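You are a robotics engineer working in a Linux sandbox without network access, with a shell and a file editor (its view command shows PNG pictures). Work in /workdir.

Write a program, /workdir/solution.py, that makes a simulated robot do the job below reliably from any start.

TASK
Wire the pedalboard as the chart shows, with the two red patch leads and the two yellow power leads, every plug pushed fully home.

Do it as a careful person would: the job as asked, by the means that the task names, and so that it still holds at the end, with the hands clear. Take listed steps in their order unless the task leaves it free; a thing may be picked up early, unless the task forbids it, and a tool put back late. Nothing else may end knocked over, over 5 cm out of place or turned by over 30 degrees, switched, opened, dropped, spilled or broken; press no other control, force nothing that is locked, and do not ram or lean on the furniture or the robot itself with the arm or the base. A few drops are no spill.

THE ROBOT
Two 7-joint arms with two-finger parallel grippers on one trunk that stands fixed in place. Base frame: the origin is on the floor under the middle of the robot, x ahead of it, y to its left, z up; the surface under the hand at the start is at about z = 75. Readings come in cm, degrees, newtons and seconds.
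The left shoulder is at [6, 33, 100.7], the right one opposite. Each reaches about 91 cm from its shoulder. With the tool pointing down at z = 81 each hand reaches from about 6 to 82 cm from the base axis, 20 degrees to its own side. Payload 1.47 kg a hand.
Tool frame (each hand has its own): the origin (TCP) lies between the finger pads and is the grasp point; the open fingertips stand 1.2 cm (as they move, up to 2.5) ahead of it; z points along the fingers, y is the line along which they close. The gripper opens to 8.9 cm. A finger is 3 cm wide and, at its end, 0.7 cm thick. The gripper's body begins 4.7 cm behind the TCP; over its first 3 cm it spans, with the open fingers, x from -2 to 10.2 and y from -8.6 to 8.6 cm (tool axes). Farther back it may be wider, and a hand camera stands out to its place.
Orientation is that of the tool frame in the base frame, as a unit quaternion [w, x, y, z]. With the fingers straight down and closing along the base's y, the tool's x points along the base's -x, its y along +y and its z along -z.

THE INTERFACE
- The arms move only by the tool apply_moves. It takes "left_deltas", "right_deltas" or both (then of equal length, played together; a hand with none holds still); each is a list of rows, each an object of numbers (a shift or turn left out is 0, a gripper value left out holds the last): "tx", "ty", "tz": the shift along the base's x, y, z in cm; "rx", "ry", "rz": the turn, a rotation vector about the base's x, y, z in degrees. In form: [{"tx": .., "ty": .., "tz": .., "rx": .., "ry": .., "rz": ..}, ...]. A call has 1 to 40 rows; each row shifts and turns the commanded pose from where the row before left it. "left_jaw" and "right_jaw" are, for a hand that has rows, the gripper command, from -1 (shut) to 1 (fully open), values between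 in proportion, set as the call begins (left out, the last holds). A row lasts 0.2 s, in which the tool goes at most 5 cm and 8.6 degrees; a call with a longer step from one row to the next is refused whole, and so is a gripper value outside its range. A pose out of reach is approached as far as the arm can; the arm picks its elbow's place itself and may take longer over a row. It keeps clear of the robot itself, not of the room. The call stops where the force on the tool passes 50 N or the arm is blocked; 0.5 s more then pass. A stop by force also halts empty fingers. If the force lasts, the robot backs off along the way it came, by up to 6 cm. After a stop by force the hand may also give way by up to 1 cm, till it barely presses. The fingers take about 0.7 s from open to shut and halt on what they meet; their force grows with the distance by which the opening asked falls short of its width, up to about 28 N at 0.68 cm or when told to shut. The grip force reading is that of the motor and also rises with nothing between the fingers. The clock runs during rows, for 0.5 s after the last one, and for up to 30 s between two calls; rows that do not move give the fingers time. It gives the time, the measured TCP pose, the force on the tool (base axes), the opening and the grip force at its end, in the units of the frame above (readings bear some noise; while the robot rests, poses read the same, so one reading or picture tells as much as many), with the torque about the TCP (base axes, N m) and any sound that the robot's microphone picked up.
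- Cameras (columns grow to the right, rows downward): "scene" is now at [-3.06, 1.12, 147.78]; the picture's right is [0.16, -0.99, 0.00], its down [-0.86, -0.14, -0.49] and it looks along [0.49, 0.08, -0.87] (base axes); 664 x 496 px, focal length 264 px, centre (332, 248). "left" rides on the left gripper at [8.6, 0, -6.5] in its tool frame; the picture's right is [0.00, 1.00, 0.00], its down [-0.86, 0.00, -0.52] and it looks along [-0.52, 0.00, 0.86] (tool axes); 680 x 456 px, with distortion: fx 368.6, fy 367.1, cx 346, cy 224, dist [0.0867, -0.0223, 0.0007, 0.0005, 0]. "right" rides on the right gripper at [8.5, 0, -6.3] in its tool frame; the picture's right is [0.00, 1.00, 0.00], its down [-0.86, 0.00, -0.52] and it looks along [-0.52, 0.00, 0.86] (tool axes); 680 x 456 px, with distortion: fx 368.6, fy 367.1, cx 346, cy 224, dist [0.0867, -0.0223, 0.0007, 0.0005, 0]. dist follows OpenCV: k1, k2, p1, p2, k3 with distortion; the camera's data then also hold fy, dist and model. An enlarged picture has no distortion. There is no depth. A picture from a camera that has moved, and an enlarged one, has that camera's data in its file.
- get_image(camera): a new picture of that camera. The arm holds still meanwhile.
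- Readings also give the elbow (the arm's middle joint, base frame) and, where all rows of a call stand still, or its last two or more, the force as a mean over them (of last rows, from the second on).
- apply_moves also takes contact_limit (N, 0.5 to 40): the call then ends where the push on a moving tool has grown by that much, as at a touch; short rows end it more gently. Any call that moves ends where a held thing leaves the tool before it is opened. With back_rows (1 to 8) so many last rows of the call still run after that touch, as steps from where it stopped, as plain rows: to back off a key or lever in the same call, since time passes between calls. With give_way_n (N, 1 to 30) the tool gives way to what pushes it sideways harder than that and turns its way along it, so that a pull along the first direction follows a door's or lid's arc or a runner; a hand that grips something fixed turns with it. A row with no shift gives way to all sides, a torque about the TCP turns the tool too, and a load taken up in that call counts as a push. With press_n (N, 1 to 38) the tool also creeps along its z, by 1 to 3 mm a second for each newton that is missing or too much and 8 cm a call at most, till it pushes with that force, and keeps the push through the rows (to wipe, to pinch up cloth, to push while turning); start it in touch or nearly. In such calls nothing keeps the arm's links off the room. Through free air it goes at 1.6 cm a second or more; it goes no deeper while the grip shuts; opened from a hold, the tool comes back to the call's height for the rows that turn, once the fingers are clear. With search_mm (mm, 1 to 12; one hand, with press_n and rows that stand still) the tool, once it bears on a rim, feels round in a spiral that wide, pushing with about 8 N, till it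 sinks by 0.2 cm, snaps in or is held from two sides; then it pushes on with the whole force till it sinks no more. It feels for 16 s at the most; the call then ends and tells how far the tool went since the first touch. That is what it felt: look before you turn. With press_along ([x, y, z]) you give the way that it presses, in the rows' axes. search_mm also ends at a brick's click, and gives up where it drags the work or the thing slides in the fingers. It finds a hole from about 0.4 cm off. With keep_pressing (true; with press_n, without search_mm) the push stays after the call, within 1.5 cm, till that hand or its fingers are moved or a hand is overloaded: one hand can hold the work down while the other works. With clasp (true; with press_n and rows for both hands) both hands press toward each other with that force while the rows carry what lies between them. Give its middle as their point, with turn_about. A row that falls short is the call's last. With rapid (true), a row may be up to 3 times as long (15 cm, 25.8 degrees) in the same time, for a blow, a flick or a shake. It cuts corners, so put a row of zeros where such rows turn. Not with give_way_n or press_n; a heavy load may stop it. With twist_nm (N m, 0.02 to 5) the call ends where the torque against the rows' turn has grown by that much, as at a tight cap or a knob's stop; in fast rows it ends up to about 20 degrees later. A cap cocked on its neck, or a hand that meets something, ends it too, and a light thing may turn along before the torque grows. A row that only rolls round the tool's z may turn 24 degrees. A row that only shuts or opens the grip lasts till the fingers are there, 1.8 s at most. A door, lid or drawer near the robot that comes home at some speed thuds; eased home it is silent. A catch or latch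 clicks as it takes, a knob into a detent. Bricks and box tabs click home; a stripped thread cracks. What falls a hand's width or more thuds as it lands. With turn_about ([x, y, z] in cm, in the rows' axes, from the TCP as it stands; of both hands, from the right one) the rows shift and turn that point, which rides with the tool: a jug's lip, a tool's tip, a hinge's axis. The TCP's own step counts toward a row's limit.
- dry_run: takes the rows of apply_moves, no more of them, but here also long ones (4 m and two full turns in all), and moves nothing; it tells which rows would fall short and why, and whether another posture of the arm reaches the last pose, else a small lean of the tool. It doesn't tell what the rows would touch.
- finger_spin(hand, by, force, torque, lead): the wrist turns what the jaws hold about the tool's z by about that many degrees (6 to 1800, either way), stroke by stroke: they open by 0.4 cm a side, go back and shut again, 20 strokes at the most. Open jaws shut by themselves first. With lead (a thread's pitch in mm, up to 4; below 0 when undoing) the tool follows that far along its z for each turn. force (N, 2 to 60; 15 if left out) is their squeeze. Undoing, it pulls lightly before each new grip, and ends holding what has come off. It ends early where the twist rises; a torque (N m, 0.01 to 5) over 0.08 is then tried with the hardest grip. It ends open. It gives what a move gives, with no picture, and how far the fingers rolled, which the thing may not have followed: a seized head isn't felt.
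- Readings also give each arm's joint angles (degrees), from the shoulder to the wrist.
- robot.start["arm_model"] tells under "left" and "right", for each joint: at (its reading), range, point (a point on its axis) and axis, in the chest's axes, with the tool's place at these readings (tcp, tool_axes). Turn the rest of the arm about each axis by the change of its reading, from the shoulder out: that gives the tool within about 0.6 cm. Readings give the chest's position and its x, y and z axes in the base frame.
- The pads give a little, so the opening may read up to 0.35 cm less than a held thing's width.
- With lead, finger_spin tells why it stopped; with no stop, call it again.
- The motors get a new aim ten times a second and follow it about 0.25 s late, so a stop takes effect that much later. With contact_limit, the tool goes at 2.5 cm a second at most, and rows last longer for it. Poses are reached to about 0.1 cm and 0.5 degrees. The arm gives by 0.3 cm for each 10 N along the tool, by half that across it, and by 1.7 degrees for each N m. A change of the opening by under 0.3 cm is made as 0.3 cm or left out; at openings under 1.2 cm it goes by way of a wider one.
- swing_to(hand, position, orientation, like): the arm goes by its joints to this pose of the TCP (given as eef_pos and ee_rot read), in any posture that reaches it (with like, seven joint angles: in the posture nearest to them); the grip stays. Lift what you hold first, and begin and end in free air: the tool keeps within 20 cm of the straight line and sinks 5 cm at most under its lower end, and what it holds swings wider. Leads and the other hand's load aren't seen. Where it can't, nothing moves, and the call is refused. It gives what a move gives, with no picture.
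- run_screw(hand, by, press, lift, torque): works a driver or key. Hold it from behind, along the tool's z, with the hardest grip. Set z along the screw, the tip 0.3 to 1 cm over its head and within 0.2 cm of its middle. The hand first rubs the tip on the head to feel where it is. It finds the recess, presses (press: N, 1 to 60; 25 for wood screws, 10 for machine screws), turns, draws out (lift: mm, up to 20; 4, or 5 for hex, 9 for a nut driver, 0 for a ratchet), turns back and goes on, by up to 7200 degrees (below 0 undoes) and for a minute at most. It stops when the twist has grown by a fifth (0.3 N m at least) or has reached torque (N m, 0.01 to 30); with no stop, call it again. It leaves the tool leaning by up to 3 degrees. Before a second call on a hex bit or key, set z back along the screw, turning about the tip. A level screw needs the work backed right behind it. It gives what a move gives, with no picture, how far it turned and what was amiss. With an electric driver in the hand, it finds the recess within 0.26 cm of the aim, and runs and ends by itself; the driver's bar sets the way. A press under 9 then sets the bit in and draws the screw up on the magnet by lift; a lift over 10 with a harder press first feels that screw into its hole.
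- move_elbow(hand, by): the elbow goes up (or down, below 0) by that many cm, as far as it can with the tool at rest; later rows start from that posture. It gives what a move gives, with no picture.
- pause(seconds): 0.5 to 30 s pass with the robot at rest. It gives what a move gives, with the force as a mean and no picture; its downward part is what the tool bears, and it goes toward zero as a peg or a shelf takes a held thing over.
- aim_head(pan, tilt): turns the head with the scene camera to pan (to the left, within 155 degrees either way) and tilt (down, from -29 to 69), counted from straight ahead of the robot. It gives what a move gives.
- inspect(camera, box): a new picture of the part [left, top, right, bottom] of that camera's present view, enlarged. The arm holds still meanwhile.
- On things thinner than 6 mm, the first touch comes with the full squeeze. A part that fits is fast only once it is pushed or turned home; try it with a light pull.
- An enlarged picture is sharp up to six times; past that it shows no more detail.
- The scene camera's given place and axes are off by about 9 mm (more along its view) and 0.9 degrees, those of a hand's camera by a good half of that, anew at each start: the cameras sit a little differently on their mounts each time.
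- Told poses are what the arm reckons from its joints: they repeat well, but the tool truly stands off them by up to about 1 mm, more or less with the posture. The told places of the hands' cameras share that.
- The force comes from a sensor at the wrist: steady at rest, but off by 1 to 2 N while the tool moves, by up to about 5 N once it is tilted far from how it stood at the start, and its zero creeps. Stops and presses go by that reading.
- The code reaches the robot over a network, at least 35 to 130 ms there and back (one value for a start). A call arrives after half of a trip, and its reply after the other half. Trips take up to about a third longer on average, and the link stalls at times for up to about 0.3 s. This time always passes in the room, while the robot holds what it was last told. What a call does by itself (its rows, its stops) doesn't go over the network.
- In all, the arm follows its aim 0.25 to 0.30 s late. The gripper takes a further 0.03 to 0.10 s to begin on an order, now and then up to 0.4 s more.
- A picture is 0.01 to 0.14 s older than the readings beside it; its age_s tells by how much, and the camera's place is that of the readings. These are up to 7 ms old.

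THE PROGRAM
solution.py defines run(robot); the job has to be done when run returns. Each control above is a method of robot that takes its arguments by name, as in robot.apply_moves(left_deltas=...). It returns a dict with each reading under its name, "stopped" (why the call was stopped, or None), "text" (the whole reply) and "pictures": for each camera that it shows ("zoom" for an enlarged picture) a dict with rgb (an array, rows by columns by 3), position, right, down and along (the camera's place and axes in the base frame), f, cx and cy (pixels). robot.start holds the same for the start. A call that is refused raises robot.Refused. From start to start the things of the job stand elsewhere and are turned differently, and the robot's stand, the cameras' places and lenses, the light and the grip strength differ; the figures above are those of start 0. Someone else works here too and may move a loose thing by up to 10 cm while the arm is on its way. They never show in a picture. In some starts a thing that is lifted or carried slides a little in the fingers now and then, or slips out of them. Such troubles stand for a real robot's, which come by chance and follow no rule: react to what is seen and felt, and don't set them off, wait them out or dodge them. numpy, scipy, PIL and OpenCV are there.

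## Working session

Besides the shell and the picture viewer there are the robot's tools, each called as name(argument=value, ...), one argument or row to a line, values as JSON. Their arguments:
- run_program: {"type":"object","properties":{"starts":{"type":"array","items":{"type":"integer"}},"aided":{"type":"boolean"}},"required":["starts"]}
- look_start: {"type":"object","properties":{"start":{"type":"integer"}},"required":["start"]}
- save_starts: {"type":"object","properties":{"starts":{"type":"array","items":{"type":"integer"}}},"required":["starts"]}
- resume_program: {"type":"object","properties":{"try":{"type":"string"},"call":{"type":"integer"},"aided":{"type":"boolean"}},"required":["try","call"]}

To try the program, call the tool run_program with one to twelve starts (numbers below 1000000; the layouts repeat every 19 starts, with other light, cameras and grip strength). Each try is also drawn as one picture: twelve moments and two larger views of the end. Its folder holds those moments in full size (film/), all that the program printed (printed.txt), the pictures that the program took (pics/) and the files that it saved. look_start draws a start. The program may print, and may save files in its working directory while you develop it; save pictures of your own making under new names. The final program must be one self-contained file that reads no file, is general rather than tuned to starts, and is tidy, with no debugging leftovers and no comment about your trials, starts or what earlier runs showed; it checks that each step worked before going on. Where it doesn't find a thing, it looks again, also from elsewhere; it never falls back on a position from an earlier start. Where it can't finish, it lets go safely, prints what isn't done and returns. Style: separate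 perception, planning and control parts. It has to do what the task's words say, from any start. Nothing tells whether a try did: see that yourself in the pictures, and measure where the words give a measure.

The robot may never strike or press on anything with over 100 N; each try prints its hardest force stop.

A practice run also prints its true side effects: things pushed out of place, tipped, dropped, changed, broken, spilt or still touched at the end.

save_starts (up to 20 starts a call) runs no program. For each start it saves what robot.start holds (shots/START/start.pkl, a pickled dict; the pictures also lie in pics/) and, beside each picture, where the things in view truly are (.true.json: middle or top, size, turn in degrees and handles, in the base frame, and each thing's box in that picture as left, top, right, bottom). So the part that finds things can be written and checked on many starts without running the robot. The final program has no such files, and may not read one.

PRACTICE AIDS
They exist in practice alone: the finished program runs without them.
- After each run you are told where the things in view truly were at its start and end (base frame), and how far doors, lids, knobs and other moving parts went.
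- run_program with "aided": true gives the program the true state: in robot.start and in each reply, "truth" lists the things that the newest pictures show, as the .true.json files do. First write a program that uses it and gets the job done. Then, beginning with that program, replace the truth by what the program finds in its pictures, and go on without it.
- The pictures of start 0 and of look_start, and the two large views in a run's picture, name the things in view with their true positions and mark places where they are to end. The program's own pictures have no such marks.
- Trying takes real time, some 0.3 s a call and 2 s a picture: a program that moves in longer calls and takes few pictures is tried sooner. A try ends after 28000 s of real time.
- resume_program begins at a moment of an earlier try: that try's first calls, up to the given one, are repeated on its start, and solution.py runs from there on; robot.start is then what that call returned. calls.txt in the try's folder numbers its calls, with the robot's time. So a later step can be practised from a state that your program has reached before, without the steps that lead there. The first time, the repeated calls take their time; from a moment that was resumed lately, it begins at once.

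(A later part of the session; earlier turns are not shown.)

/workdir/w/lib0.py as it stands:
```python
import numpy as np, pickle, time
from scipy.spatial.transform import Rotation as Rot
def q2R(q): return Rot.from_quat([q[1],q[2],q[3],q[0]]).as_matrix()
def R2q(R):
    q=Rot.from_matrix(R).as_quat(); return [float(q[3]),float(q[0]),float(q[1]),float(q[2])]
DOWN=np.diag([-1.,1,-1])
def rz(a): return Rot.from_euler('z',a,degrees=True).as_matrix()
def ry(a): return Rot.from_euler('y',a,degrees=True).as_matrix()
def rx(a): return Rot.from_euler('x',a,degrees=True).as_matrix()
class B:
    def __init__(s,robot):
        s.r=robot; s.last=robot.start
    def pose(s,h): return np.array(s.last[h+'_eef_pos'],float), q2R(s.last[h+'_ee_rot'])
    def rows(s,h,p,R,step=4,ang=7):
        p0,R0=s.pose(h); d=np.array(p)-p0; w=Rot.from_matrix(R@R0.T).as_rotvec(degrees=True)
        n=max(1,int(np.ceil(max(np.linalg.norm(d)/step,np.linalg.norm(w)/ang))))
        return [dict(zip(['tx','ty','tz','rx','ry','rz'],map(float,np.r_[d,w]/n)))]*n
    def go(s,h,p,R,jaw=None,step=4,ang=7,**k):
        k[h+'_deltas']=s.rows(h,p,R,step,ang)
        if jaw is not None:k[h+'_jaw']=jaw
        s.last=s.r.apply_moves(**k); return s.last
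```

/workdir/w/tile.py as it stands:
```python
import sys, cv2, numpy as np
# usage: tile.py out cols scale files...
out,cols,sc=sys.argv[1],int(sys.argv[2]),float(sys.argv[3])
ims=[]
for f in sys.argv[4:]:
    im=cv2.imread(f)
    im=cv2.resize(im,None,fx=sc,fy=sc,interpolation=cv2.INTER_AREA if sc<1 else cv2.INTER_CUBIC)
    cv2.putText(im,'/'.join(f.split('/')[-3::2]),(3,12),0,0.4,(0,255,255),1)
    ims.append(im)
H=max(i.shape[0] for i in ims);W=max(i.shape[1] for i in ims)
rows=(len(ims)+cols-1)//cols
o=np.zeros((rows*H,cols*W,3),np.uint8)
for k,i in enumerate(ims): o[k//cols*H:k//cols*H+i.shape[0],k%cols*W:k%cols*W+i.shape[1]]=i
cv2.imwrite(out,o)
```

View /workdir/w/t.png

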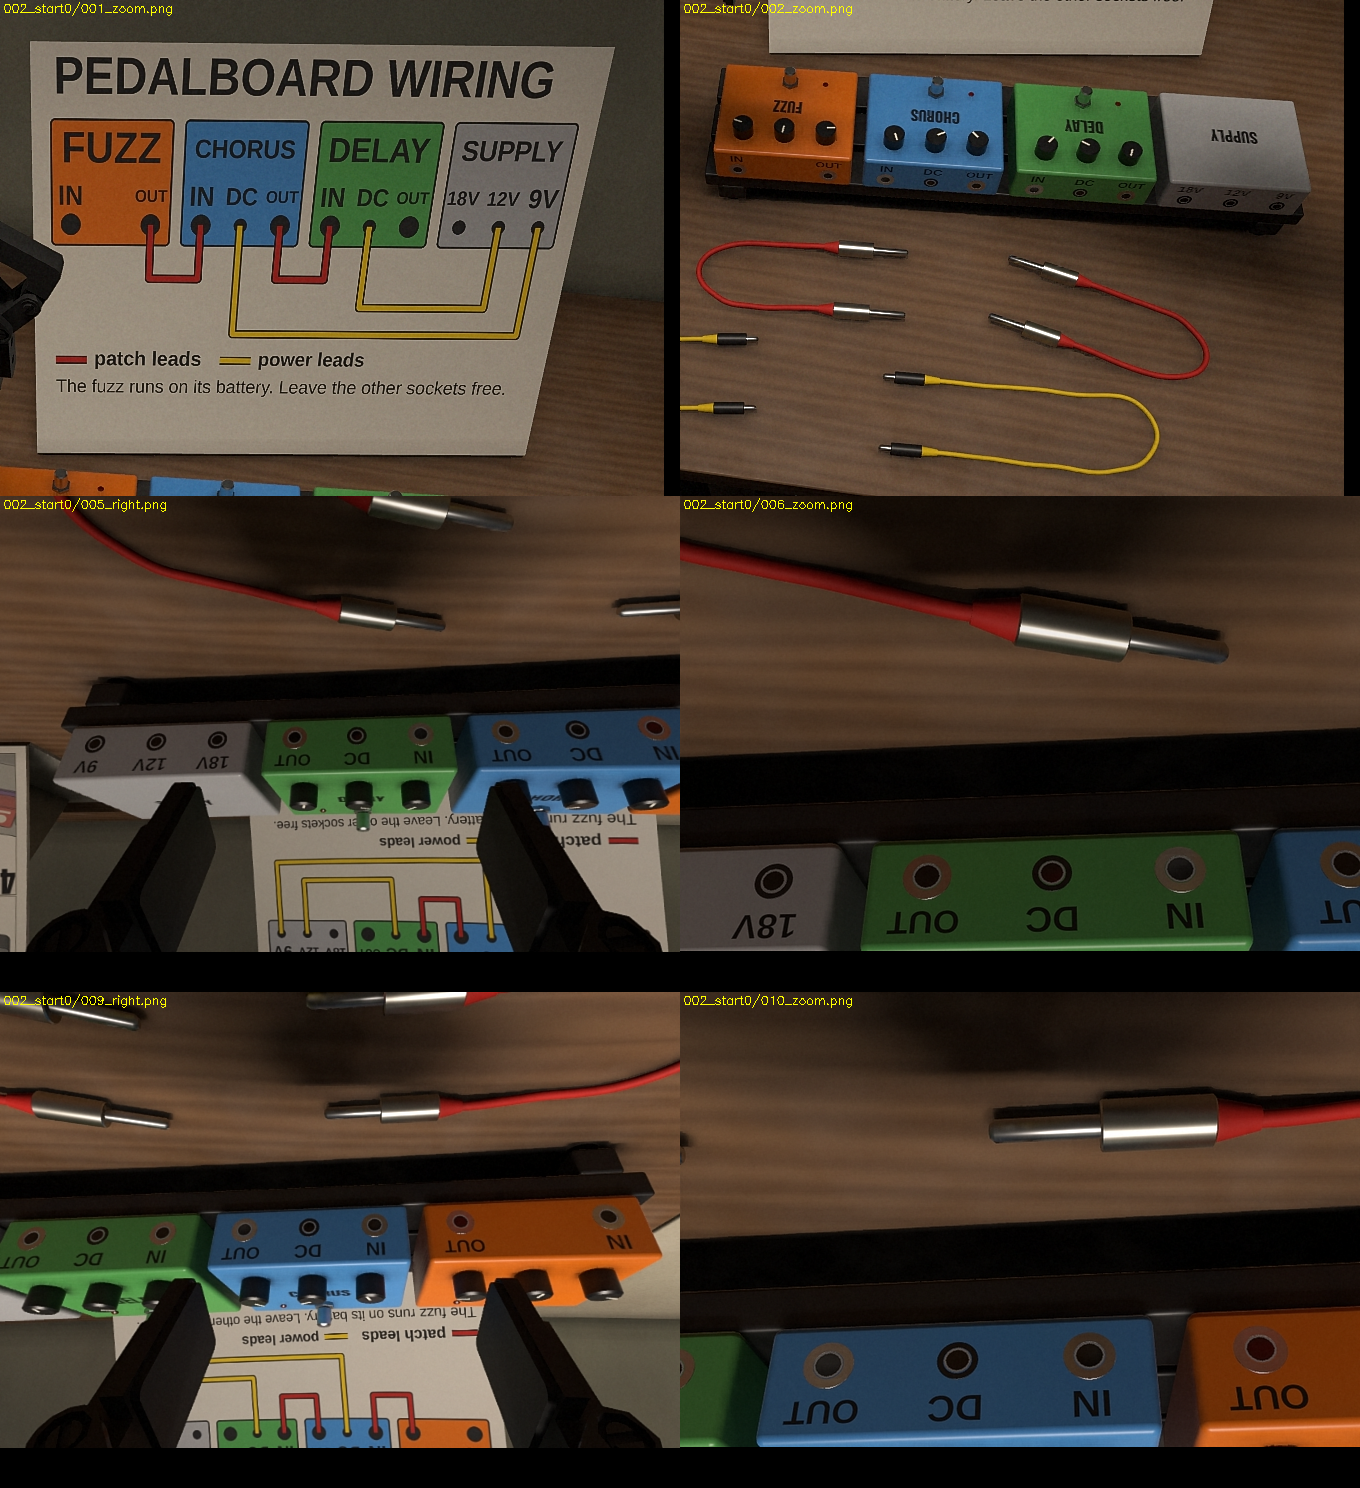

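View /workdir/w/t2.png

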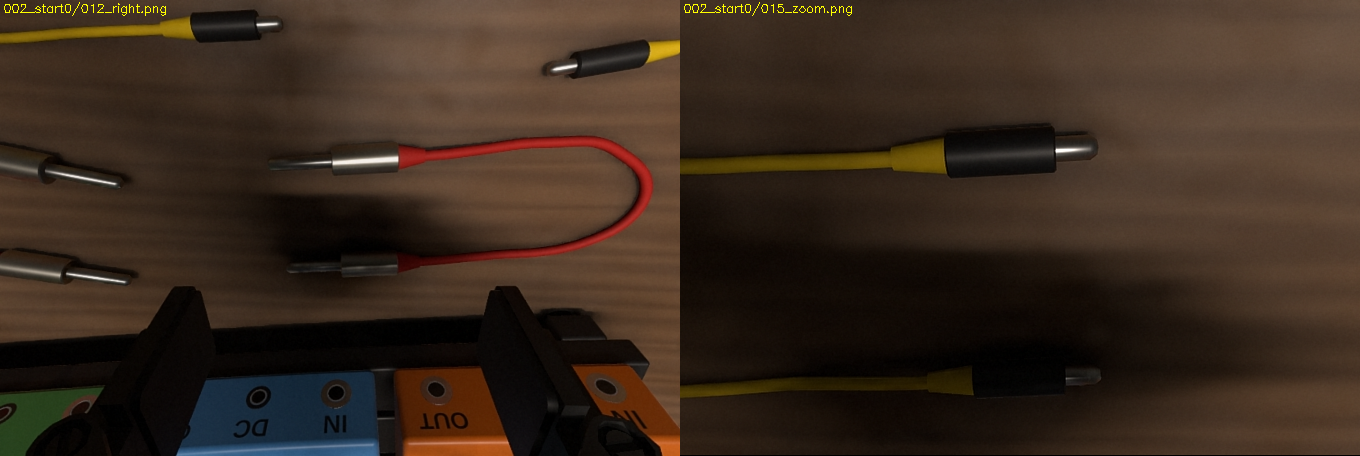

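```bash
cd /workdir; cat > w/cam.py <<'E'
import numpy as np, json, cv2
def load(p):
    c=json.load(open(p+'.json')); c={k:(np.array(v,float) if isinstance(v,list) else v) for k,v in c.items()}
    c['rgb']=cv2.imread(p+'.png')[:,:,::-1].copy(); return c
def ray(c,u,v):
    K=np.array([[c['f'],0,c['cx']],[0,c.get('fy',c['f']),c['cy']],[0,0,1]])
    x,y=cv2.undistortPoints(np.array([[[u,v]]],float),K,c.get('dist',np.zeros(5)))[0,0]
    d=c['right']*x+c['down']*y+c['along']; return d/np.linalg.norm(d)
def tri(obs):
    A=np.zeros((3,3));b=np.zeros(3)
    for c,u,v in obs:
        d=ray(c,u,v);M=np.eye(3)-np.outer(d,d);A+=M;b+=M@c['position']
    return np.linalg.solve(A,b)
def onz(c,u,v,z):
    d=ray(c,u,v);return c['position']+d*(z-c['position'][2])/d[2]
E
cat > w/t1.py <<'E'
from cam import *
P='../runs/002_start0/pics/'
a=load(P+'005_right');b=load(P+'009_right');c=load(P+'012_right')
np.set_printoptions(precision=2,suppress=True)
A={'9V':(95,744-496),'12V':(156,742-496),'18V':(217,740-496),'dO':(294,737-496),'dD':(357,735-496),'dI':(421,734-496),'cO':(506,732-496),'cD':(577,730-496),'cI':(654,727-496)}
B={'dO':(32,1238-992),'dD':(98,1235-992),'dI':(162,1233-992),'cO':(244,1230-992),'cD':(309,1227-992),'cI':(374,1225-992),'fO':(460,1221-992),'fI':(609,1217-992)}
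cen=np.array([52,-8,0]);t=np.radians(4);R=np.array([[np.cos(t),-np.sin(t),0],[np.sin(t),np.cos(t),0],[0,0,1]])
for k in A:
    if k in B: print(k,R.T@(tri([(a,*A[k]),(b,*B[k])])-cen))
for k in A: print(k,R.T@(onz(a,*A[k],79.6)-cen))
for k in B: print(k,R.T@(onz(b,*B[k],79.6)-cen))
E
cd w; python3 t1.py
cat > kin.py <<'E'
import numpy as np, pickle
from scipy.spatial.transform import Rotation as Rot
d=pickle.load(open('../shots/0/start.pkl','rb'))
for h in ('left','right'):
    m=d['arm_model'][h]
    pts=np.array(m['point']);print(h,[round(np.linalg.norm(pts[i]-pts[i+1]),2) for i in range(6)],np.linalg.norm(pts[6]-m['tcp']))
E
python3 kin.py
```

```text
dO [-4.81 -9.98 79.33]
dD [-4.95 -6.07 79.37]
dI [-5.1  -2.26 79.48]
cO [-5.16  2.53 79.51]
cD [-5.17  6.3  79.48]
cI [-5.33 10.03 79.53]
9V [ -5.32 -21.97  79.6 ]
12V [ -5.34 -18.26  79.6 ]
18V [ -5.37 -14.54  79.6 ]
dO [-5.48 -9.82 79.6 ]
dD [-5.52 -6.04 79.6 ]
dI [-5.43 -2.31 79.6 ]
cO [-5.43  2.43 79.6 ]
cD [-5.48  6.13 79.6 ]
cI [-5.64  9.82 79.6 ]
dO [-5.21 -9.54 79.6 ]
dD [-5.28 -5.77 79.6 ]
dI [-5.24 -2.16 79.6 ]
cO [-5.25  2.56 79.6 ]
cD [-5.34  6.33 79.6 ]
cI [-5.31 10.03 79.6 ]
fO [-5.46 14.74 79.6 ]
fI [-5.37 22.3  79.6 ]
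left [np.float64(0.0), np.float64(29.3), np.float64(5.25), np.float64(35.11), np.float64(0.0), np.float64(12.32)] 14.98000333778334
right [np.float64(0.0), np.float64(29.3), np.float64(5.24), np.float64(35.12), np.float64(0.0), np.float64(12.32)] 14.980006675565937
```

```bash
cd /workdir; cat w/lib0.py > solution.py; cat >> solution.py <<'E'
def show(tag,r,h):
    print(tag,r['t'],r[h+'_eef_pos'],r[h+'_ee_rot'],'F',r[h+'_contact_force'],'T',r[h+'_torque'],'w',r[h+'_gripper_width'],r[h+'_finger_force'],r[h+'_joint angles'],r['stopped'])
    for l in r['text'].split('\n'):
        if not l.startswith(('t:','left_','right_','chest','head')): print('    ',l)
def far(psi): return rz(psi+180)@DOWN
def jaw(w): return w/8.9*2-1
def run(robot):
    b=B(robot);h='left'
    t0=time.time()
    b.go('right',[35,-40,105],DOWN)
    r=b.go(h,[33,5,85],rz(100)@DOWN);show('a',r,h)
    r=b.go(h,[33,-8,85],rz(180)@DOWN);show('a',r,h)
    for w in (8.9,4,2.5,1.4,0):
        r=b.go(h,[33,-8,79],rz(180)@DOWN,jaw=jaw(w))
        r=b.go(h,[33,-8,79],rz(180)@DOWN)
        robot.get_image(camera=h)
        r=b.go(h,[33,-8,75],rz(180)@DOWN,step=0.2,contact_limit=3);show('touch',r,h)
        b.last=r=robot.pause(seconds=0.5);show('   pause',r,h)
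    r=b.go(h,[33,-8,85],rz(180)@DOWN,jaw=jaw(3))
    psi=-87;a=np.array([np.cos(np.radians(psi)),np.sin(np.radians(psi)),0])
    g=np.array([41.1,2.5,0])-1.2*a
    r=b.go(h,g+[0,0,85],far(psi));show('above',r,h)
    robot.get_image(camera=h)
    r=b.go(h,g+[0,0,80],far(psi));show('above',r,h)
    robot.get_image(camera=h)
    print(time.time()-t0)
E
```

```text
(no output)
```

run_program(
  starts=[0],
  aided=true,
)

```text
start 0: the program ran to its end; ended at 43 s after 33 calls; force stops 0; side effects: none; picture: runs/003_start0/film.png
truly, at the start (base frame, cm): red patch lead middle [37.6, 11.5, 75.4]; jack plug middle [41.1, 2.5, 75.7], turned -177.0 degrees; jack plug middle [35.1, 2.1, 75.7], turned -177.0 degrees; red patch lead middle [36.2, -21.4, 75.4]; jack plug middle [35.4, -11.8, 75.7], turned -13.0 degrees; jack plug middle [41.3, -13.1, 75.7], turned -13.0 degrees; yellow power lead middle [26.6, 23.4, 75.2]; power plug middle [31.1, 12.5, 75.5], turned -172.0 degrees; power plug middle [25.2, 11.7, 75.5], turned -172.0 degrees; yellow power lead middle [27.3, -14.0, 75.2]; power plug middle [23.8, -2.7, 75.5], turned 3.0 degrees; power plug middle [29.8, -2.4, 75.5], turned 3.0 degrees; pedalboard middle [52.0, -8.0, 79.7], turned -86.0 degrees; purple key switch middle [40.7, -47.8, 76.5], turned -180.0 degrees; orange key switch middle [49.1, -47.8, 76.5], turned -90.0 degrees; wiring chart middle [74.3, -5.1, 88.3], turned -82.0 degrees
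truly, at the end (base frame, cm): red patch lead middle [37.6, 11.5, 75.4]; jack plug middle [41.1, 2.5, 75.7], turned -177.0 degrees; jack plug middle [35.1, 2.1, 75.7], turned -177.0 degrees; red patch lead middle [36.2, -21.4, 75.4]; jack plug middle [35.5, -11.8, 75.7], turned -14.0 degrees; jack plug middle [41.3, -13.1, 75.7], turned -13.0 degrees; yellow power lead middle [26.6, 23.4, 75.2]; power plug middle [31.1, 12.5, 75.5], turned -172.0 degrees; power plug middle [25.2, 11.7, 75.5], turned -172.0 degrees; yellow power lead middle [27.3, -14.0, 75.2]; power plug middle [23.8, -2.7, 75.5], turned 3.0 degrees; power plug middle [29.8, -2.4, 75.5], turned 3.0 degrees; pedalboard middle [52.0, -8.0, 79.7], turned -86.0 degrees; purple key switch middle [40.7, -47.8, 76.5], turned -180.0 degrees; blue key switch middle [44.9, -52.2, 76.5], turned 0.0 degrees; switch rack middle [44.9, -50.0, 75.5], turned -90.0 degrees
43 0.1 [67.1, 22.0, -10.4, 123.7, 6.7, 34.7, 51.9] stopped in row 10 (left hand): the force on the tool changed by as much as was asked; the commanded pose now lies on the row's line, as far along as the tool got
     left joints allow a turn about the tool's z of: [270.0, -160.0]
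     stopped in row 10 (left hand): the force on the tool changed by as much as was asked; the commanded pose now lies on the row's line, as far along as the tool got
   pause 25.8 [33.02, -8.02, 77.51] [0.0, 1.0, 0.0, 0.001] F [0.1, 0.0, 0.4] T [0.03, 0.02, 0.0] w 2.43 0.0 [67.1, 22.0, -10.5, 123.8, 6.7, 34.7, 51.9] None
touch 30.5 [33.01, -7.98, 77.52] [0.0, 1.0, 0.0, 0.001] F [0.0, -0.3, 0.4] T [0.05, 0.0, 0.01] w 1.37 0.1 [66.9, 21.9, -10.2, 123.8, 6.6, 34.7, 52.0] stopped in row 10 (left hand): the force on the tool changed by as much as was asked; the commanded pose now lies on the row's line, as far along as the tool got
     left joints allow a turn about the tool's z of: [270.0, -160.0]
     stopped in row 10 (left hand): the force on the tool changed by as much as was asked; the commanded pose now lies on the row's line, as far along as the tool got
   pause 31.6 [33.0, -7.98, 77.52] [0.0, 1.0, 0.0, 0.001] F [0.2, -0.1, 0.1] T [0.02, 0.01, 0.01] w 1.37 0.0 [66.9, 21.9, -10.3, 123.9, 6.6, 34.6, 52.0] None
touch 36.3 [33.03, -8.02, 77.44] [-0.001, 1.0, 0.0, 0.0] F [0.3, 0.0, 0.4] T [0.03, 0.07, 0.0] w 0.0 22.4 [66.7, 22.1, -10.0, 123.6, 6.5, 34.7, 52.1] stopped in row 10 (left hand): the force on the tool changed by as much as was asked; the commanded pose now lies on the row's line, as far along as the tool got
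     left joints allow a turn about the tool's z of: [270.0, -160.0]
     stopped in row 10 (left hand): the force on the tool changed by as much as was asked; the commanded pose now lies on the row's line, as far along as the tool got
   pause 37.4 [33.03, -8.02, 77.44] [-0.001, 1.0, 0.0, 0.001] F [0.0, 0.0, 0.4] T [0.0, 0.01, 0.0] w 0.0 23.0 [66.7, 22.1, -10.0, 123.7, 6.5, 34.7, 52.1] None
above 41.7 [40.97, 3.7, 84.9] [-0.001, 0.726, -0.687, -0.002] F [-0.1, 0.2, -0.2] T [-0.03, -0.01, 0.01] w 3.0 0.1 [48.0, 7.3, -8.1, 129.2, 1.2, 43.9, -47.7] None
     left joints allow a turn about the tool's z of: [130.0, -230.0]
above 42.7 [41.08, 3.69, 80.13] [0.0, 0.724, -0.689, 0.002] F [-0.1, -0.2, -0.4] T [0.04, -0.02, 0.0] w 3.0 0.2 [47.1, 13.2, -7.2, 131.2, 2.9, 35.6, -49.5] None
     left joints allow a turn about the tool's z of: [130.0, -260.0]
31.448063373565674
```

```bash
cd /workdir; R=$(ls -d runs/*|tail -1); cat $R/printed.txt; cat $R/calls.txt|tail -3; python3 w/tile.py w/t.png 3 0.7 $(ls $R/pics/*left.png | tail -7)
```

```text
a 5.0 [32.97, 5.03, 84.94] [-0.001, 0.767, -0.642, 0.001] F [-0.1, 0.0, 0.0] T [-0.01, -0.01, 0.0] w 8.87 0.1 [59.5, -4.8, -13.4, 143.5, -1.7, 41.1, -32.5] None
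     left joints allow a turn about the tool's z of: [140.0, -210.0]
a 8.0 [33.01, -8.15, 85.15] [0.0, 1.0, -0.003, -0.001] F [-0.2, 0.1, -0.1] T [-0.03, -0.03, 0.0] w 8.87 0.0 [69.3, 13.2, -13.1, 121.2, 4.2, 46.1, 53.4] None
     left joints allow a turn about the tool's z of: [240.0, -160.0]
touch 13.6 [33.03, -7.95, 76.22] [0.001, 1.0, 0.001, 0.0] F [-0.1, 0.0, 0.5] T [0.04, -0.01, 0.01] w 8.87 0.1 [67.2, 23.7, -10.5, 123.9, 7.8, 32.9, 51.1] stopped in row 16 (left hand): the force on the tool changed by as much as was asked; the commanded pose now lies on the row's line, as far along as the tool got
     left joints allow a turn about the tool's z of: [270.0, -160.0]
     stopped in row 16 (left hand): the force on the tool changed by as much as was asked; the commanded pose now lies on the row's line, as far along as the tool got
   pause 14.6 [33.03, -7.95, 76.23] [0.001, 1.0, 0.001, 0.0] F [-0.1, 0.2, 0.1] T [-0.02, -0.01, 0.01] w 8.87 0.1 [67.1, 23.7, -10.5, 123.9, 7.9, 32.9, 51.0] None
touch 19.0 [33.04, -8.0, 77.41] [0.0, 1.0, 0.003, -0.001] F [0.1, -0.2, 0.4] T [0.04, 0.0, 0.0] w 3.95 0.1 [67.2, 22.2, -10.6, 123.6, 7.2, 34.8, 51.7] stopped in row 10 (left hand): the force on the tool changed by as much as was asked; the commanded pose now lies on the row's line, as far along as the tool got
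     left joints allow a turn about the tool's z of: [270.0, -160.0]
     stopped in row 10 (left hand): the force on the tool changed by as much as was asked; the commanded pose now lies on the row's line, as far along as the tool got
   pause 20.1 [33.04, -8.0, 77.42] [0.0, 1.0, 0.003, -0.001] F [0.0, -0.2, 0.1] T [0.05, 0.0, 0.0] w 3.95 0.0 [67.2, 22.2, -10.6, 123.7, 7.2, 34.7, 51.7] None
touch 24.8 [33.02, -8.02, 77.51] [0.0, 1.0, 0.0, 0.001] F [0.3, 0.3, 0.8] T [0.0, 0.06, 0.0] w 2.43 0.1 [67.1, 22.0, -10.4, 123.7, 6.7, 34.7, 51.9] stopped in row 10 (left hand): the force on the tool changed by as much as was asked; the commanded pose now lies on the row's line, as far along as the tool got
     left joints allow a turn about the tool's z of: [270.0, -160.0]
     stopped in row 10 (left hand): the force on the tool changed by as much as was asked; the commanded pose now lies on the row's line, as far along as the tool got
   pause 25.8 [33.02, -8.02, 77.51] [0.0, 1.0, 0.0, 0.001] F [0.1, 0.0, 0.4] T [0.03, 0.02, 0.0] w 2.43 0.0 [67.1, 22.0, -10.5, 123.8, 6.7, 34.7, 51.9] None
touch 30.5 [33.01, -7.98, 77.52] [0.0, 1.0, 0.0, 0.001] F [0.0, -0.3, 0.4] T [0.05, 0.0, 0.01] w 1.37 0.1 [66.9, 21.9, -10.2, 123.8, 6.6, 34.7, 52.0] stopped in row 10 (left hand): the force on the tool changed by as much as was asked; the commanded pose now lies on the row's line, as far along as the tool got
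     left joints allow a turn about the tool's z of: [270.0, -160.0]
     stopped in row 10 (left hand): the force on the tool changed by as much as was asked; the commanded pose now lies on the row's line, as far along as the tool got
   pause 31.6 [33.0, -7.98, 77.52] [0.0, 1.0, 0.0, 0.001] F [0.2, -0.1, 0.1] T [0.02, 0.01, 0.01] w 1.37 0.0 [66.9, 21.9, -10.3, 123.9, 6.6, 34.6, 52.0] None
touch 36.3 [33.03, -8.02, 77.44] [-0.001, 1.0, 0.0, 0.0] F [0.3, 0.0, 0.4] T [0.03, 0.07, 0.0] w 0.0 22.4 [66.7, 22.1, -10.0, 123.6, 6.5, 34.7, 52.1] stopped in row 10 (left hand): the force on the tool changed by as much as was asked; the commanded pose now lies on the row's line, as far along as the tool got
     left joints allow a turn about the tool's z of: [270.0, -160.0]
     stopped in row 10 (left hand): the force on the tool changed by as much as was asked; the commanded pose now lies on the row's line, as far along as the tool got
   pause 37.4 [33.03, -8.02, 77.44] [-0.001, 1.0, 0.0, 0.001] F [0.0, 0.0, 0.4] T [0.0, 0.01, 0.0] w 0.0 23.0 [66.7, 22.1, -10.0, 123.7, 6.5, 34.7, 52.1] None
above 41.7 [40.97, 3.7, 84.9] [-0.001, 0.726, -0.687, -0.002] F [-0.1, 0.2, -0.2] T [-0.03, -0.01, 0.01] w 3.0 0.1 [48.0, 7.3, -8.1, 129.2, 1.2, 43.9, -47.7] None
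     left joints allow a turn about the tool's z of: [130.0, -230.0]
above 42.7 [41.08, 3.69, 80.13] [0.0, 0.724, -0.689, 0.002] F [-0.1, -0.2, -0.4] T [0.04, -0.02, 0.0] w 3.0 0.2 [47.1, 13.2, -7.2, 131.2, 2.9, 35.6, -49.5] None
     left joints allow a turn about the tool's z of: [130.0, -260.0]
31.448063373565674
31 41.7 s get_image
32 42.7 s apply_moves
33 42.8 s get_image
```

View /workdir/w/t.png

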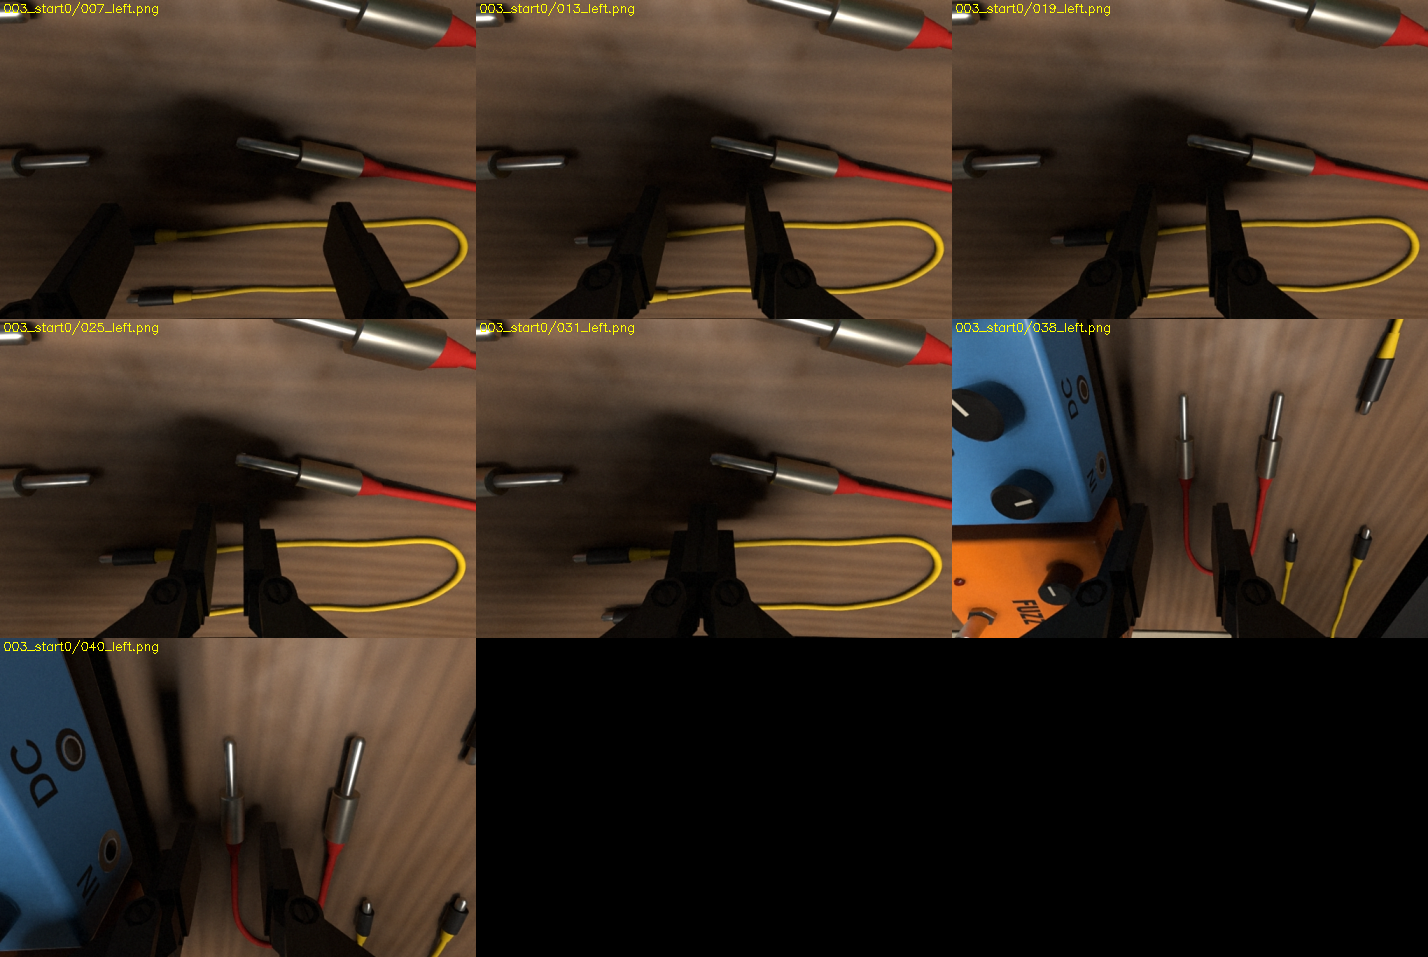

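```bash
cd /workdir; cat > w/lib1.py <<'E'
import numpy as np, pickle, time
from scipy.spatial.transform import Rotation as Rot
np.set_printoptions(precision=2,suppress=True,linewidth=200)
def q2R(q): return Rot.from_quat([q[1],q[2],q[3],q[0]]).as_matrix()
DOWN=np.diag([-1.,1,-1]); Z=np.array([0,0,1.])
def rz(a): return Rot.from_euler('z',a,degrees=True).as_matrix()
def ry(a): return Rot.from_euler('y',a,degrees=True).as_matrix()
def rx(a): return Rot.from_euler('x',a,degrees=True).as_matrix()
def far(psi): return rz(psi+180)@DOWN
def jaw(w): return w/8.9*2-1
def dirv(a): return np.array([np.cos(np.radians(a)),np.sin(np.radians(a)),0])
class B:
    def __init__(s,robot):
        s.r=robot; s.last=robot.start; s.cmd={h:s.pose(h) for h in ('left','right')}
    def pose(s,h): return np.array(s.last[h+'_eef_pos'],float), q2R(s.last[h+'_ee_rot'])
    def go(s,h,p=None,R=None,jaw=None,step=4,ang=8,still=1,**k):
        p0,R0=s.cmd[h]
        p=p0 if p is None else np.array(p,float); R=R0 if R is None else R
        d=p-p0; w=Rot.from_matrix(R@R0.T).as_rotvec(degrees=True)
        n=max(1,int(np.ceil(max(np.linalg.norm(d)/step,np.linalg.norm(w)/ang))))
        k[h+'_deltas']=[dict(zip(['tx','ty','tz','rx','ry','rz'],map(float,np.r_[d,w]/n)))]*n+[{'tx':0.0}]*still
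        if jaw is not None:k[h+'_jaw']=jaw
        s.last=s.r.apply_moves(**k)
        s.cmd[h]=(p,R)
        if s.last['stopped'] or 'press_n' in k: s.cmd[h]=s.pose(h)
        return s.last
def show(tag,r,h):
    print(tag,r['t'],r[h+'_eef_pos'],r[h+'_ee_rot'],'F',r[h+'_contact_force'],'T',r[h+'_torque'],'w',r[h+'_gripper_width'],r[h+'_finger_force'],[round(x) for x in r[h+'_joint angles']])
    for l in r['text'].split('\n'):
        if not l.startswith(('t:','left','right','chest','head')): print('    ',l)
def truth(r,kinds=('jack plug','power plug','pedalboard')):
    print('   truth',[(t['name'][:2],t['centre'],t['yaw'],t['tilt']) for t in r['truth'] if t['name'] in kinds])
E
cat w/lib1.py > solution.py; cat >> solution.py <<'E'
def run(robot):
    b=B(robot);h='left'
    BX=dirv(4);BY=dirv(94);C=np.array([52,-8,79.55])
    def sock(y): return C-5.3*BX+y*BY
    b.go('right',[35,-40,105],DOWN)
    psi=-87;a=dirv(psi)
    g=np.array([35.1,2.1,0])-1.2*a
    r=b.go(h,g+[0,0,82],far(psi),jaw=jaw(2.8))
    r=b.go(h,g+[0,0,77.62],step=1.5,still=2);show('down',r,h)
    robot.get_image(camera=h)
    r=b.go(h,jaw=-1,still=4);show('shut',r,h)
    robot.get_image(camera=h)
    r=b.go(h,g+[0,0,86],step=2);show('up',r,h)
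    truth(robot.get_image(camera=h))
    s=sock(14.7); off=Z*1.92
    r=b.go(h,s-BX*6+Z*5,far(4),step=2);show('over',r,h)
    r=b.go(h,s-BX*5.5+off,step=1,still=2);show('pre',r,h)
    truth(robot.get_image(camera=h))
    truth(robot.inspect(camera='scene',box=[280,180,400,270]))
    r=b.go(h,s-BX*2+off,step=0.15,contact_limit=4);show('touch',r,h)
    truth(robot.inspect(camera='scene',box=[280,180,400,270]))
    r=b.go(h,still=3,press_n=20,search_mm=4,press_along=list(map(float,BX)));show('search',r,h)
    truth(robot.inspect(camera='scene',box=[280,180,400,270]))
    truth(robot.get_image(camera=h))
    r=b.go(h,jaw=jaw(2.4),still=3);show('open',r,h)
    r=b.go(h,b.cmd[h][0]+Z*10,step=2);show('up',r,h)
    truth(robot.inspect(camera='scene',box=[280,180,400,270]))
E
```

```text
(no output)
```

run_program(
  starts=[0],
  aided=true,
)

```text
start 0: the program ran to its end; ended at 38 s after 20 calls; force stops 0; side effects: none; picture: runs/004_start0/film.png
truly, at the start (base frame, cm): red patch lead middle [37.6, 11.5, 75.4]; jack plug middle [41.1, 2.5, 75.7], turned -177.0 degrees; jack plug middle [35.1, 2.1, 75.7], turned -177.0 degrees; red patch lead middle [36.2, -21.4, 75.4]; jack plug middle [35.4, -11.8, 75.7], turned -13.0 degrees; jack plug middle [41.3, -13.1, 75.7], turned -13.0 degrees; yellow power lead middle [26.6, 23.4, 75.2]; power plug middle [31.1, 12.5, 75.5], turned -172.0 degrees; power plug middle [25.2, 11.7, 75.5], turned -172.0 degrees; yellow power lead middle [27.3, -14.0, 75.2]; power plug middle [23.8, -2.7, 75.5], turned 3.0 degrees; power plug middle [29.8, -2.4, 75.5], turned 3.0 degrees; pedalboard middle [52.0, -8.0, 79.7], turned -86.0 degrees; purple key switch middle [40.7, -47.8, 76.5], turned -180.0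 degrees; orange key switch middle [49.1, -47.8, 76.5], turned -90.0 degrees; wiring chart middle [74.3, -5.1, 88.3], turned -82.0 degrees
truly, at the end (base frame, cm): red patch lead middle [32.4, 7.4, 75.7]; jack plug middle [40.3, 4.0, 75.7], turned -126.0 degrees; jack plug middle [41.3, 7.2, 75.7], turned -77.0 degrees; red patch lead middle [36.2, -21.4, 75.4]; jack plug middle [35.4, -11.8, 75.7], turned -13.0 degrees; jack plug middle [41.3, -13.1, 75.7], turned -13.0 degrees; yellow power lead middle [26.6, 23.4, 75.2]; power plug middle [31.1, 12.5, 75.5], turned -172.0 degrees; power plug middle [25.2, 11.7, 75.5], turned -172.0 degrees; yellow power lead middle [27.3, -14.0, 75.2]; power plug middle [23.8, -2.7, 75.5], turned 3.0 degrees; power plug middle [29.8, -2.4, 75.5], turned 3.0 degrees; pedalboard middle [52.0, -8.0, 79.7], turned -86.0 degrees; purple key switch middle [40.7, -47.8, 76.5], turned -180.0 degrees; blue key switch middle [44.9, -52.2, 76.5], turned 0.0 degrees; switch rack middle [44.9, -50.0, 75.5], turned -90.0 degrees
.4, -11.8, 75.7], -13.0, 90), ('ja', [41.3, -13.1, 75.7], -13.0, 90), ('po', [31.1, 12.5, 75.5], -172.0, 90), ('po', [25.2, 11.7, 75.5], -172.0, 90), ('po', [23.8, -2.7, 75.5], 3.0, 90), ('po', [29.8, -2.4, 75.5], 3.0, 90), ('pe', [52.0, -8.0, 79.7], -86.0, 0)]
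touch 16.7 [40.23, 5.9, 81.43] [0.001, 0.999, 0.034, -0.001] F [-0.6, -0.1, -0.2] T [0.03, 0.03, 0.01] w 1.37 28.1 [56, 9, -18, 135, 5, 37, 39]
     stopped in row 4 (left hand): the force on the tool changed by as much as was asked; the commanded pose now lies on the row's line, as far along as the tool got
   truth [('ja', [40.4, 4.2, 75.7], -130.0, 90), ('ja', [41.4, 5.9, 79.5], -86.0, 90), ('ja', [35.4, -11.8, 75.7], -13.0, 90), ('ja', [41.3, -13.1, 75.7], -13.0, 90), ('po', [31.1, 12.5, 75.5], -172.0, 90), ('po', [25.2, 11.7, 75.5], -172.0, 90), ('po', [23.8, -2.7, 75.5], 3.0, 90), ('po', [29.8, -2.4, 75.5], 3.0, 90), ('pe', [52.0, -8.0, 79.7], -86.0, 0)]
search 33.9 [40.3, 5.77, 81.36] [-0.009, 0.999, 0.035, -0.003] F [-8.8, 1.7, 0.9] T [0.07, 0.12, 0.12] w 1.37 28.3 [55, 9, -16, 134, 4, 38, 40]
     the left tool went since the first touch: [0.02, -0.11, -0.06]
   truth [('ja', [40.4, 4.2, 75.7], -130.0, 90), ('ja', [41.4, 5.9, 79.5], -86.0, 90), ('ja', [35.4, -11.8, 75.7], -13.0, 90), ('ja', [41.3, -13.1, 75.7], -13.0, 90), ('po', [31.1, 12.5, 75.5], -172.0, 90), ('po', [25.2, 11.7, 75.5], -172.0, 90), ('po', [23.8, -2.7, 75.5], 3.0, 90), ('po', [29.8, -2.4, 75.5], 3.0, 90), ('pe', [52.0, -8.0, 79.7], -86.0, 0)]
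   truth [('ja', [40.4, 4.2, 75.7], -130.0, 90), ('ja', [41.4, 5.9, 79.5], -86.0, 90), ('ja', [35.4, -11.8, 75.7], -13.0, 90), ('ja', [41.3, -13.1, 75.7], -13.0, 90), ('po', [31.1, 12.5, 75.5], -172.0, 90), ('po', [25.2, 11.7, 75.5], -172.0, 90), ('po', [23.8, -2.7, 75.5], 3.0, 90), ('po', [29.8, -2.4, 75.5], 3.0, 90), ('pe', [52.0, -8.0, 79.7], -86.0, 0)]
open 36.5 [40.28, 5.77, 81.36] [-0.009, 0.999, 0.035, -0.003] F [-0.1, -0.1, -0.1] T [0.01, -0.01, 0.0] w 2.39 0.0 [55, 9, -16, 134, 4, 38, 40]
up 38.2 [40.77, 5.7, 91.63] [0.0, 0.999, 0.035, 0.001] F [0.0, -0.5, -0.2] T [0.07, 0.0, 0.0] w 2.39 0.0 [54, -2, -16, 128, -1, 54, 43]
   truth [('ja', [40.3, 4.0, 75.7], -126.0, 90), ('ja', [41.3, 7.2, 75.7], -77.0, 84), ('ja', [35.4, -11.8, 75.7], -13.0, 90), ('ja', [41.3, -13.1, 75.7], -13.0, 90), ('po', [31.1, 12.5, 75.5], -172.0, 90), ('po', [25.2, 11.7, 75.5], -172.0, 90), ('po', [23.8, -2.7, 75.5], 3.0, 90), ('po', [29.8, -2.4, 75.5], 3.0, 90), ('pe', [52.0, -8.0, 79.7], -86.0, 0)]
```

```bash
cd /workdir; R=$(ls -d runs/*|tail -1); cat $R/printed.txt; python3 w/tile.py w/t.png 3 0.7 $(ls $R/pics/*.png | tail -n +4)
```

```text
down 6.5 [35.07, 3.31, 77.59] [0.0, 0.725, -0.688, -0.001] F [0.0, -0.1, 0.0] T [0.02, 0.01, 0.0] w 2.75 0.2 [63, 11, -17, 140, 7, 29, -46]
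shut 8.3 [35.06, 3.31, 77.59] [0.0, 0.726, -0.688, -0.001] F [-0.1, -0.3, -0.2] T [0.05, -0.01, 0.0] w 1.37 27.8 [63, 11, -17, 140, 7, 29, -46]
up 10.2 [35.06, 3.27, 86.03] [0.0, 0.726, -0.688, -0.001] F [-0.1, -0.3, -0.7] T [0.03, 0.0, 0.0] w 1.37 28.2 [63, -1, -17, 137, 0, 44, -41]
   truth [('ja', [41.5, 2.4, 75.8], -164.0, 82), ('ja', [35.1, 2.1, 84.1], -177.0, 90), ('ja', [35.4, -11.8, 75.7], -13.0, 90), ('ja', [41.3, -13.1, 75.7], -13.0, 90), ('po', [31.1, 12.5, 75.5], -172.0, 90), ('po', [25.2, 11.7, 75.5], -172.0, 90), ('po', [23.8, -2.7, 75.5], 3.0, 90), ('po', [29.8, -2.4, 75.5], 3.0, 90), ('pe', [52.0, -8.0, 79.7], -86.0, 0)]
over 13.4 [39.77, 5.83, 84.57] [0.001, 0.999, 0.035, -0.001] F [0.1, -0.4, -0.3] T [0.06, 0.01, 0.0] w 1.37 28.4 [58, 4, -19, 134, 2, 42, 41]
pre 15.2 [40.23, 5.89, 81.47] [0.001, 0.999, 0.034, -0.001] F [-0.1, -0.1, -0.4] T [0.02, 0.0, 0.0] w 1.37 27.3 [56, 9, -18, 135, 5, 37, 39]
   truth [('ja', [40.3, 4.1, 75.7], -127.0, 83), ('ja', [41.4, 5.9, 79.6], -86.0, 90), ('ja', [35.4, -11.8, 75.7], -13.0, 90), ('ja', [41.3, -13.1, 75.7], -13.0, 90), ('po', [31.1, 12.5, 75.5], -172.0, 90), ('po', [25.2, 11.7, 75.5], -172.0, 90), ('po', [23.8, -2.7, 75.5], 3.0, 90), ('po', [29.8, -2.4, 75.5], 3.0, 90), ('pe', [52.0, -8.0, 79.7], -86.0, 0)]
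   truth [('ja', [40.3, 4.1, 75.7], -126.0, 83), ('ja', [41.4, 5.9, 79.6], -86.0, 90), ('ja', [35.4, -11.8, 75.7], -13.0, 90), ('ja', [41.3, -13.1, 75.7], -13.0, 90), ('po', [31.1, 12.5, 75.5], -172.0, 90), ('po', [25.2, 11.7, 75.5], -172.0, 90), ('po', [23.8, -2.7, 75.5], 3.0, 90), ('po', [29.8, -2.4, 75.5], 3.0, 90), ('pe', [52.0, -8.0, 79.7], -86.0, 0)]
touch 16.7 [40.23, 5.9, 81.43] [0.001, 0.999, 0.034, -0.001] F [-0.6, -0.1, -0.2] T [0.03, 0.03, 0.01] w 1.37 28.1 [56, 9, -18, 135, 5, 37, 39]
     stopped in row 4 (left hand): the force on the tool changed by as much as was asked; the commanded pose now lies on the row's line, as far along as the tool got
   truth [('ja', [40.4, 4.2, 75.7], -130.0, 90), ('ja', [41.4, 5.9, 79.5], -86.0, 90), ('ja', [35.4, -11.8, 75.7], -13.0, 90), ('ja', [41.3, -13.1, 75.7], -13.0, 90), ('po', [31.1, 12.5, 75.5], -172.0, 90), ('po', [25.2, 11.7, 75.5], -172.0, 90), ('po', [23.8, -2.7, 75.5], 3.0, 90), ('po', [29.8, -2.4, 75.5], 3.0, 90), ('pe', [52.0, -8.0, 79.7], -86.0, 0)]
search 33.9 [40.3, 5.77, 81.36] [-0.009, 0.999, 0.035, -0.003] F [-8.8, 1.7, 0.9] T [0.07, 0.12, 0.12] w 1.37 28.3 [55, 9, -16, 134, 4, 38, 40]
     the left tool went since the first touch: [0.02, -0.11, -0.06]
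   truth [('ja', [40.4, 4.2, 75.7], -130.0, 90), ('ja', [41.4, 5.9, 79.5], -86.0, 90), ('ja', [35.4, -11.8, 75.7], -13.0, 90), ('ja', [41.3, -13.1, 75.7], -13.0, 90), ('po', [31.1, 12.5, 75.5], -172.0, 90), ('po', [25.2, 11.7, 75.5], -172.0, 90), ('po', [23.8, -2.7, 75.5], 3.0, 90), ('po', [29.8, -2.4, 75.5], 3.0, 90), ('pe', [52.0, -8.0, 79.7], -86.0, 0)]
   truth [('ja', [40.4, 4.2, 75.7], -130.0, 90), ('ja', [41.4, 5.9, 79.5], -86.0, 90), ('ja', [35.4, -11.8, 75.7], -13.0, 90), ('ja', [41.3, -13.1, 75.7], -13.0, 90), ('po', [31.1, 12.5, 75.5], -172.0, 90), ('po', [25.2, 11.7, 75.5], -172.0, 90), ('po', [23.8, -2.7, 75.5], 3.0, 90), ('po', [29.8, -2.4, 75.5], 3.0, 90), ('pe', [52.0, -8.0, 79.7], -86.0, 0)]
open 36.5 [40.28, 5.77, 81.36] [-0.009, 0.999, 0.035, -0.003] F [-0.1, -0.1, -0.1] T [0.01, -0.01, 0.0] w 2.39 0.0 [55, 9, -16, 134, 4, 38, 40]
up 38.2 [40.77, 5.7, 91.63] [0.0, 0.999, 0.035, 0.001] F [0.0, -0.5, -0.2] T [0.07, 0.0, 0.0] w 2.39 0.0 [54, -2, -16, 128, -1, 54, 43]
   truth [('ja', [40.3, 4.0, 75.7], -126.0, 90), ('ja', [41.3, 7.2, 75.7], -77.0, 84), ('ja', [35.4, -11.8, 75.7], -13.0, 90), ('ja', [41.3, -13.1, 75.7], -13.0, 90), ('po', [31.1, 12.5, 75.5], -172.0, 90), ('po', [25.2, 11.7, 75.5], -172.0, 90), ('po', [23.8, -2.7, 75.5], 3.0, 90), ('po', [29.8, -2.4, 75.5], 3.0, 90), ('pe', [52.0, -8.0, 79.7], -86.0, 0)]
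```

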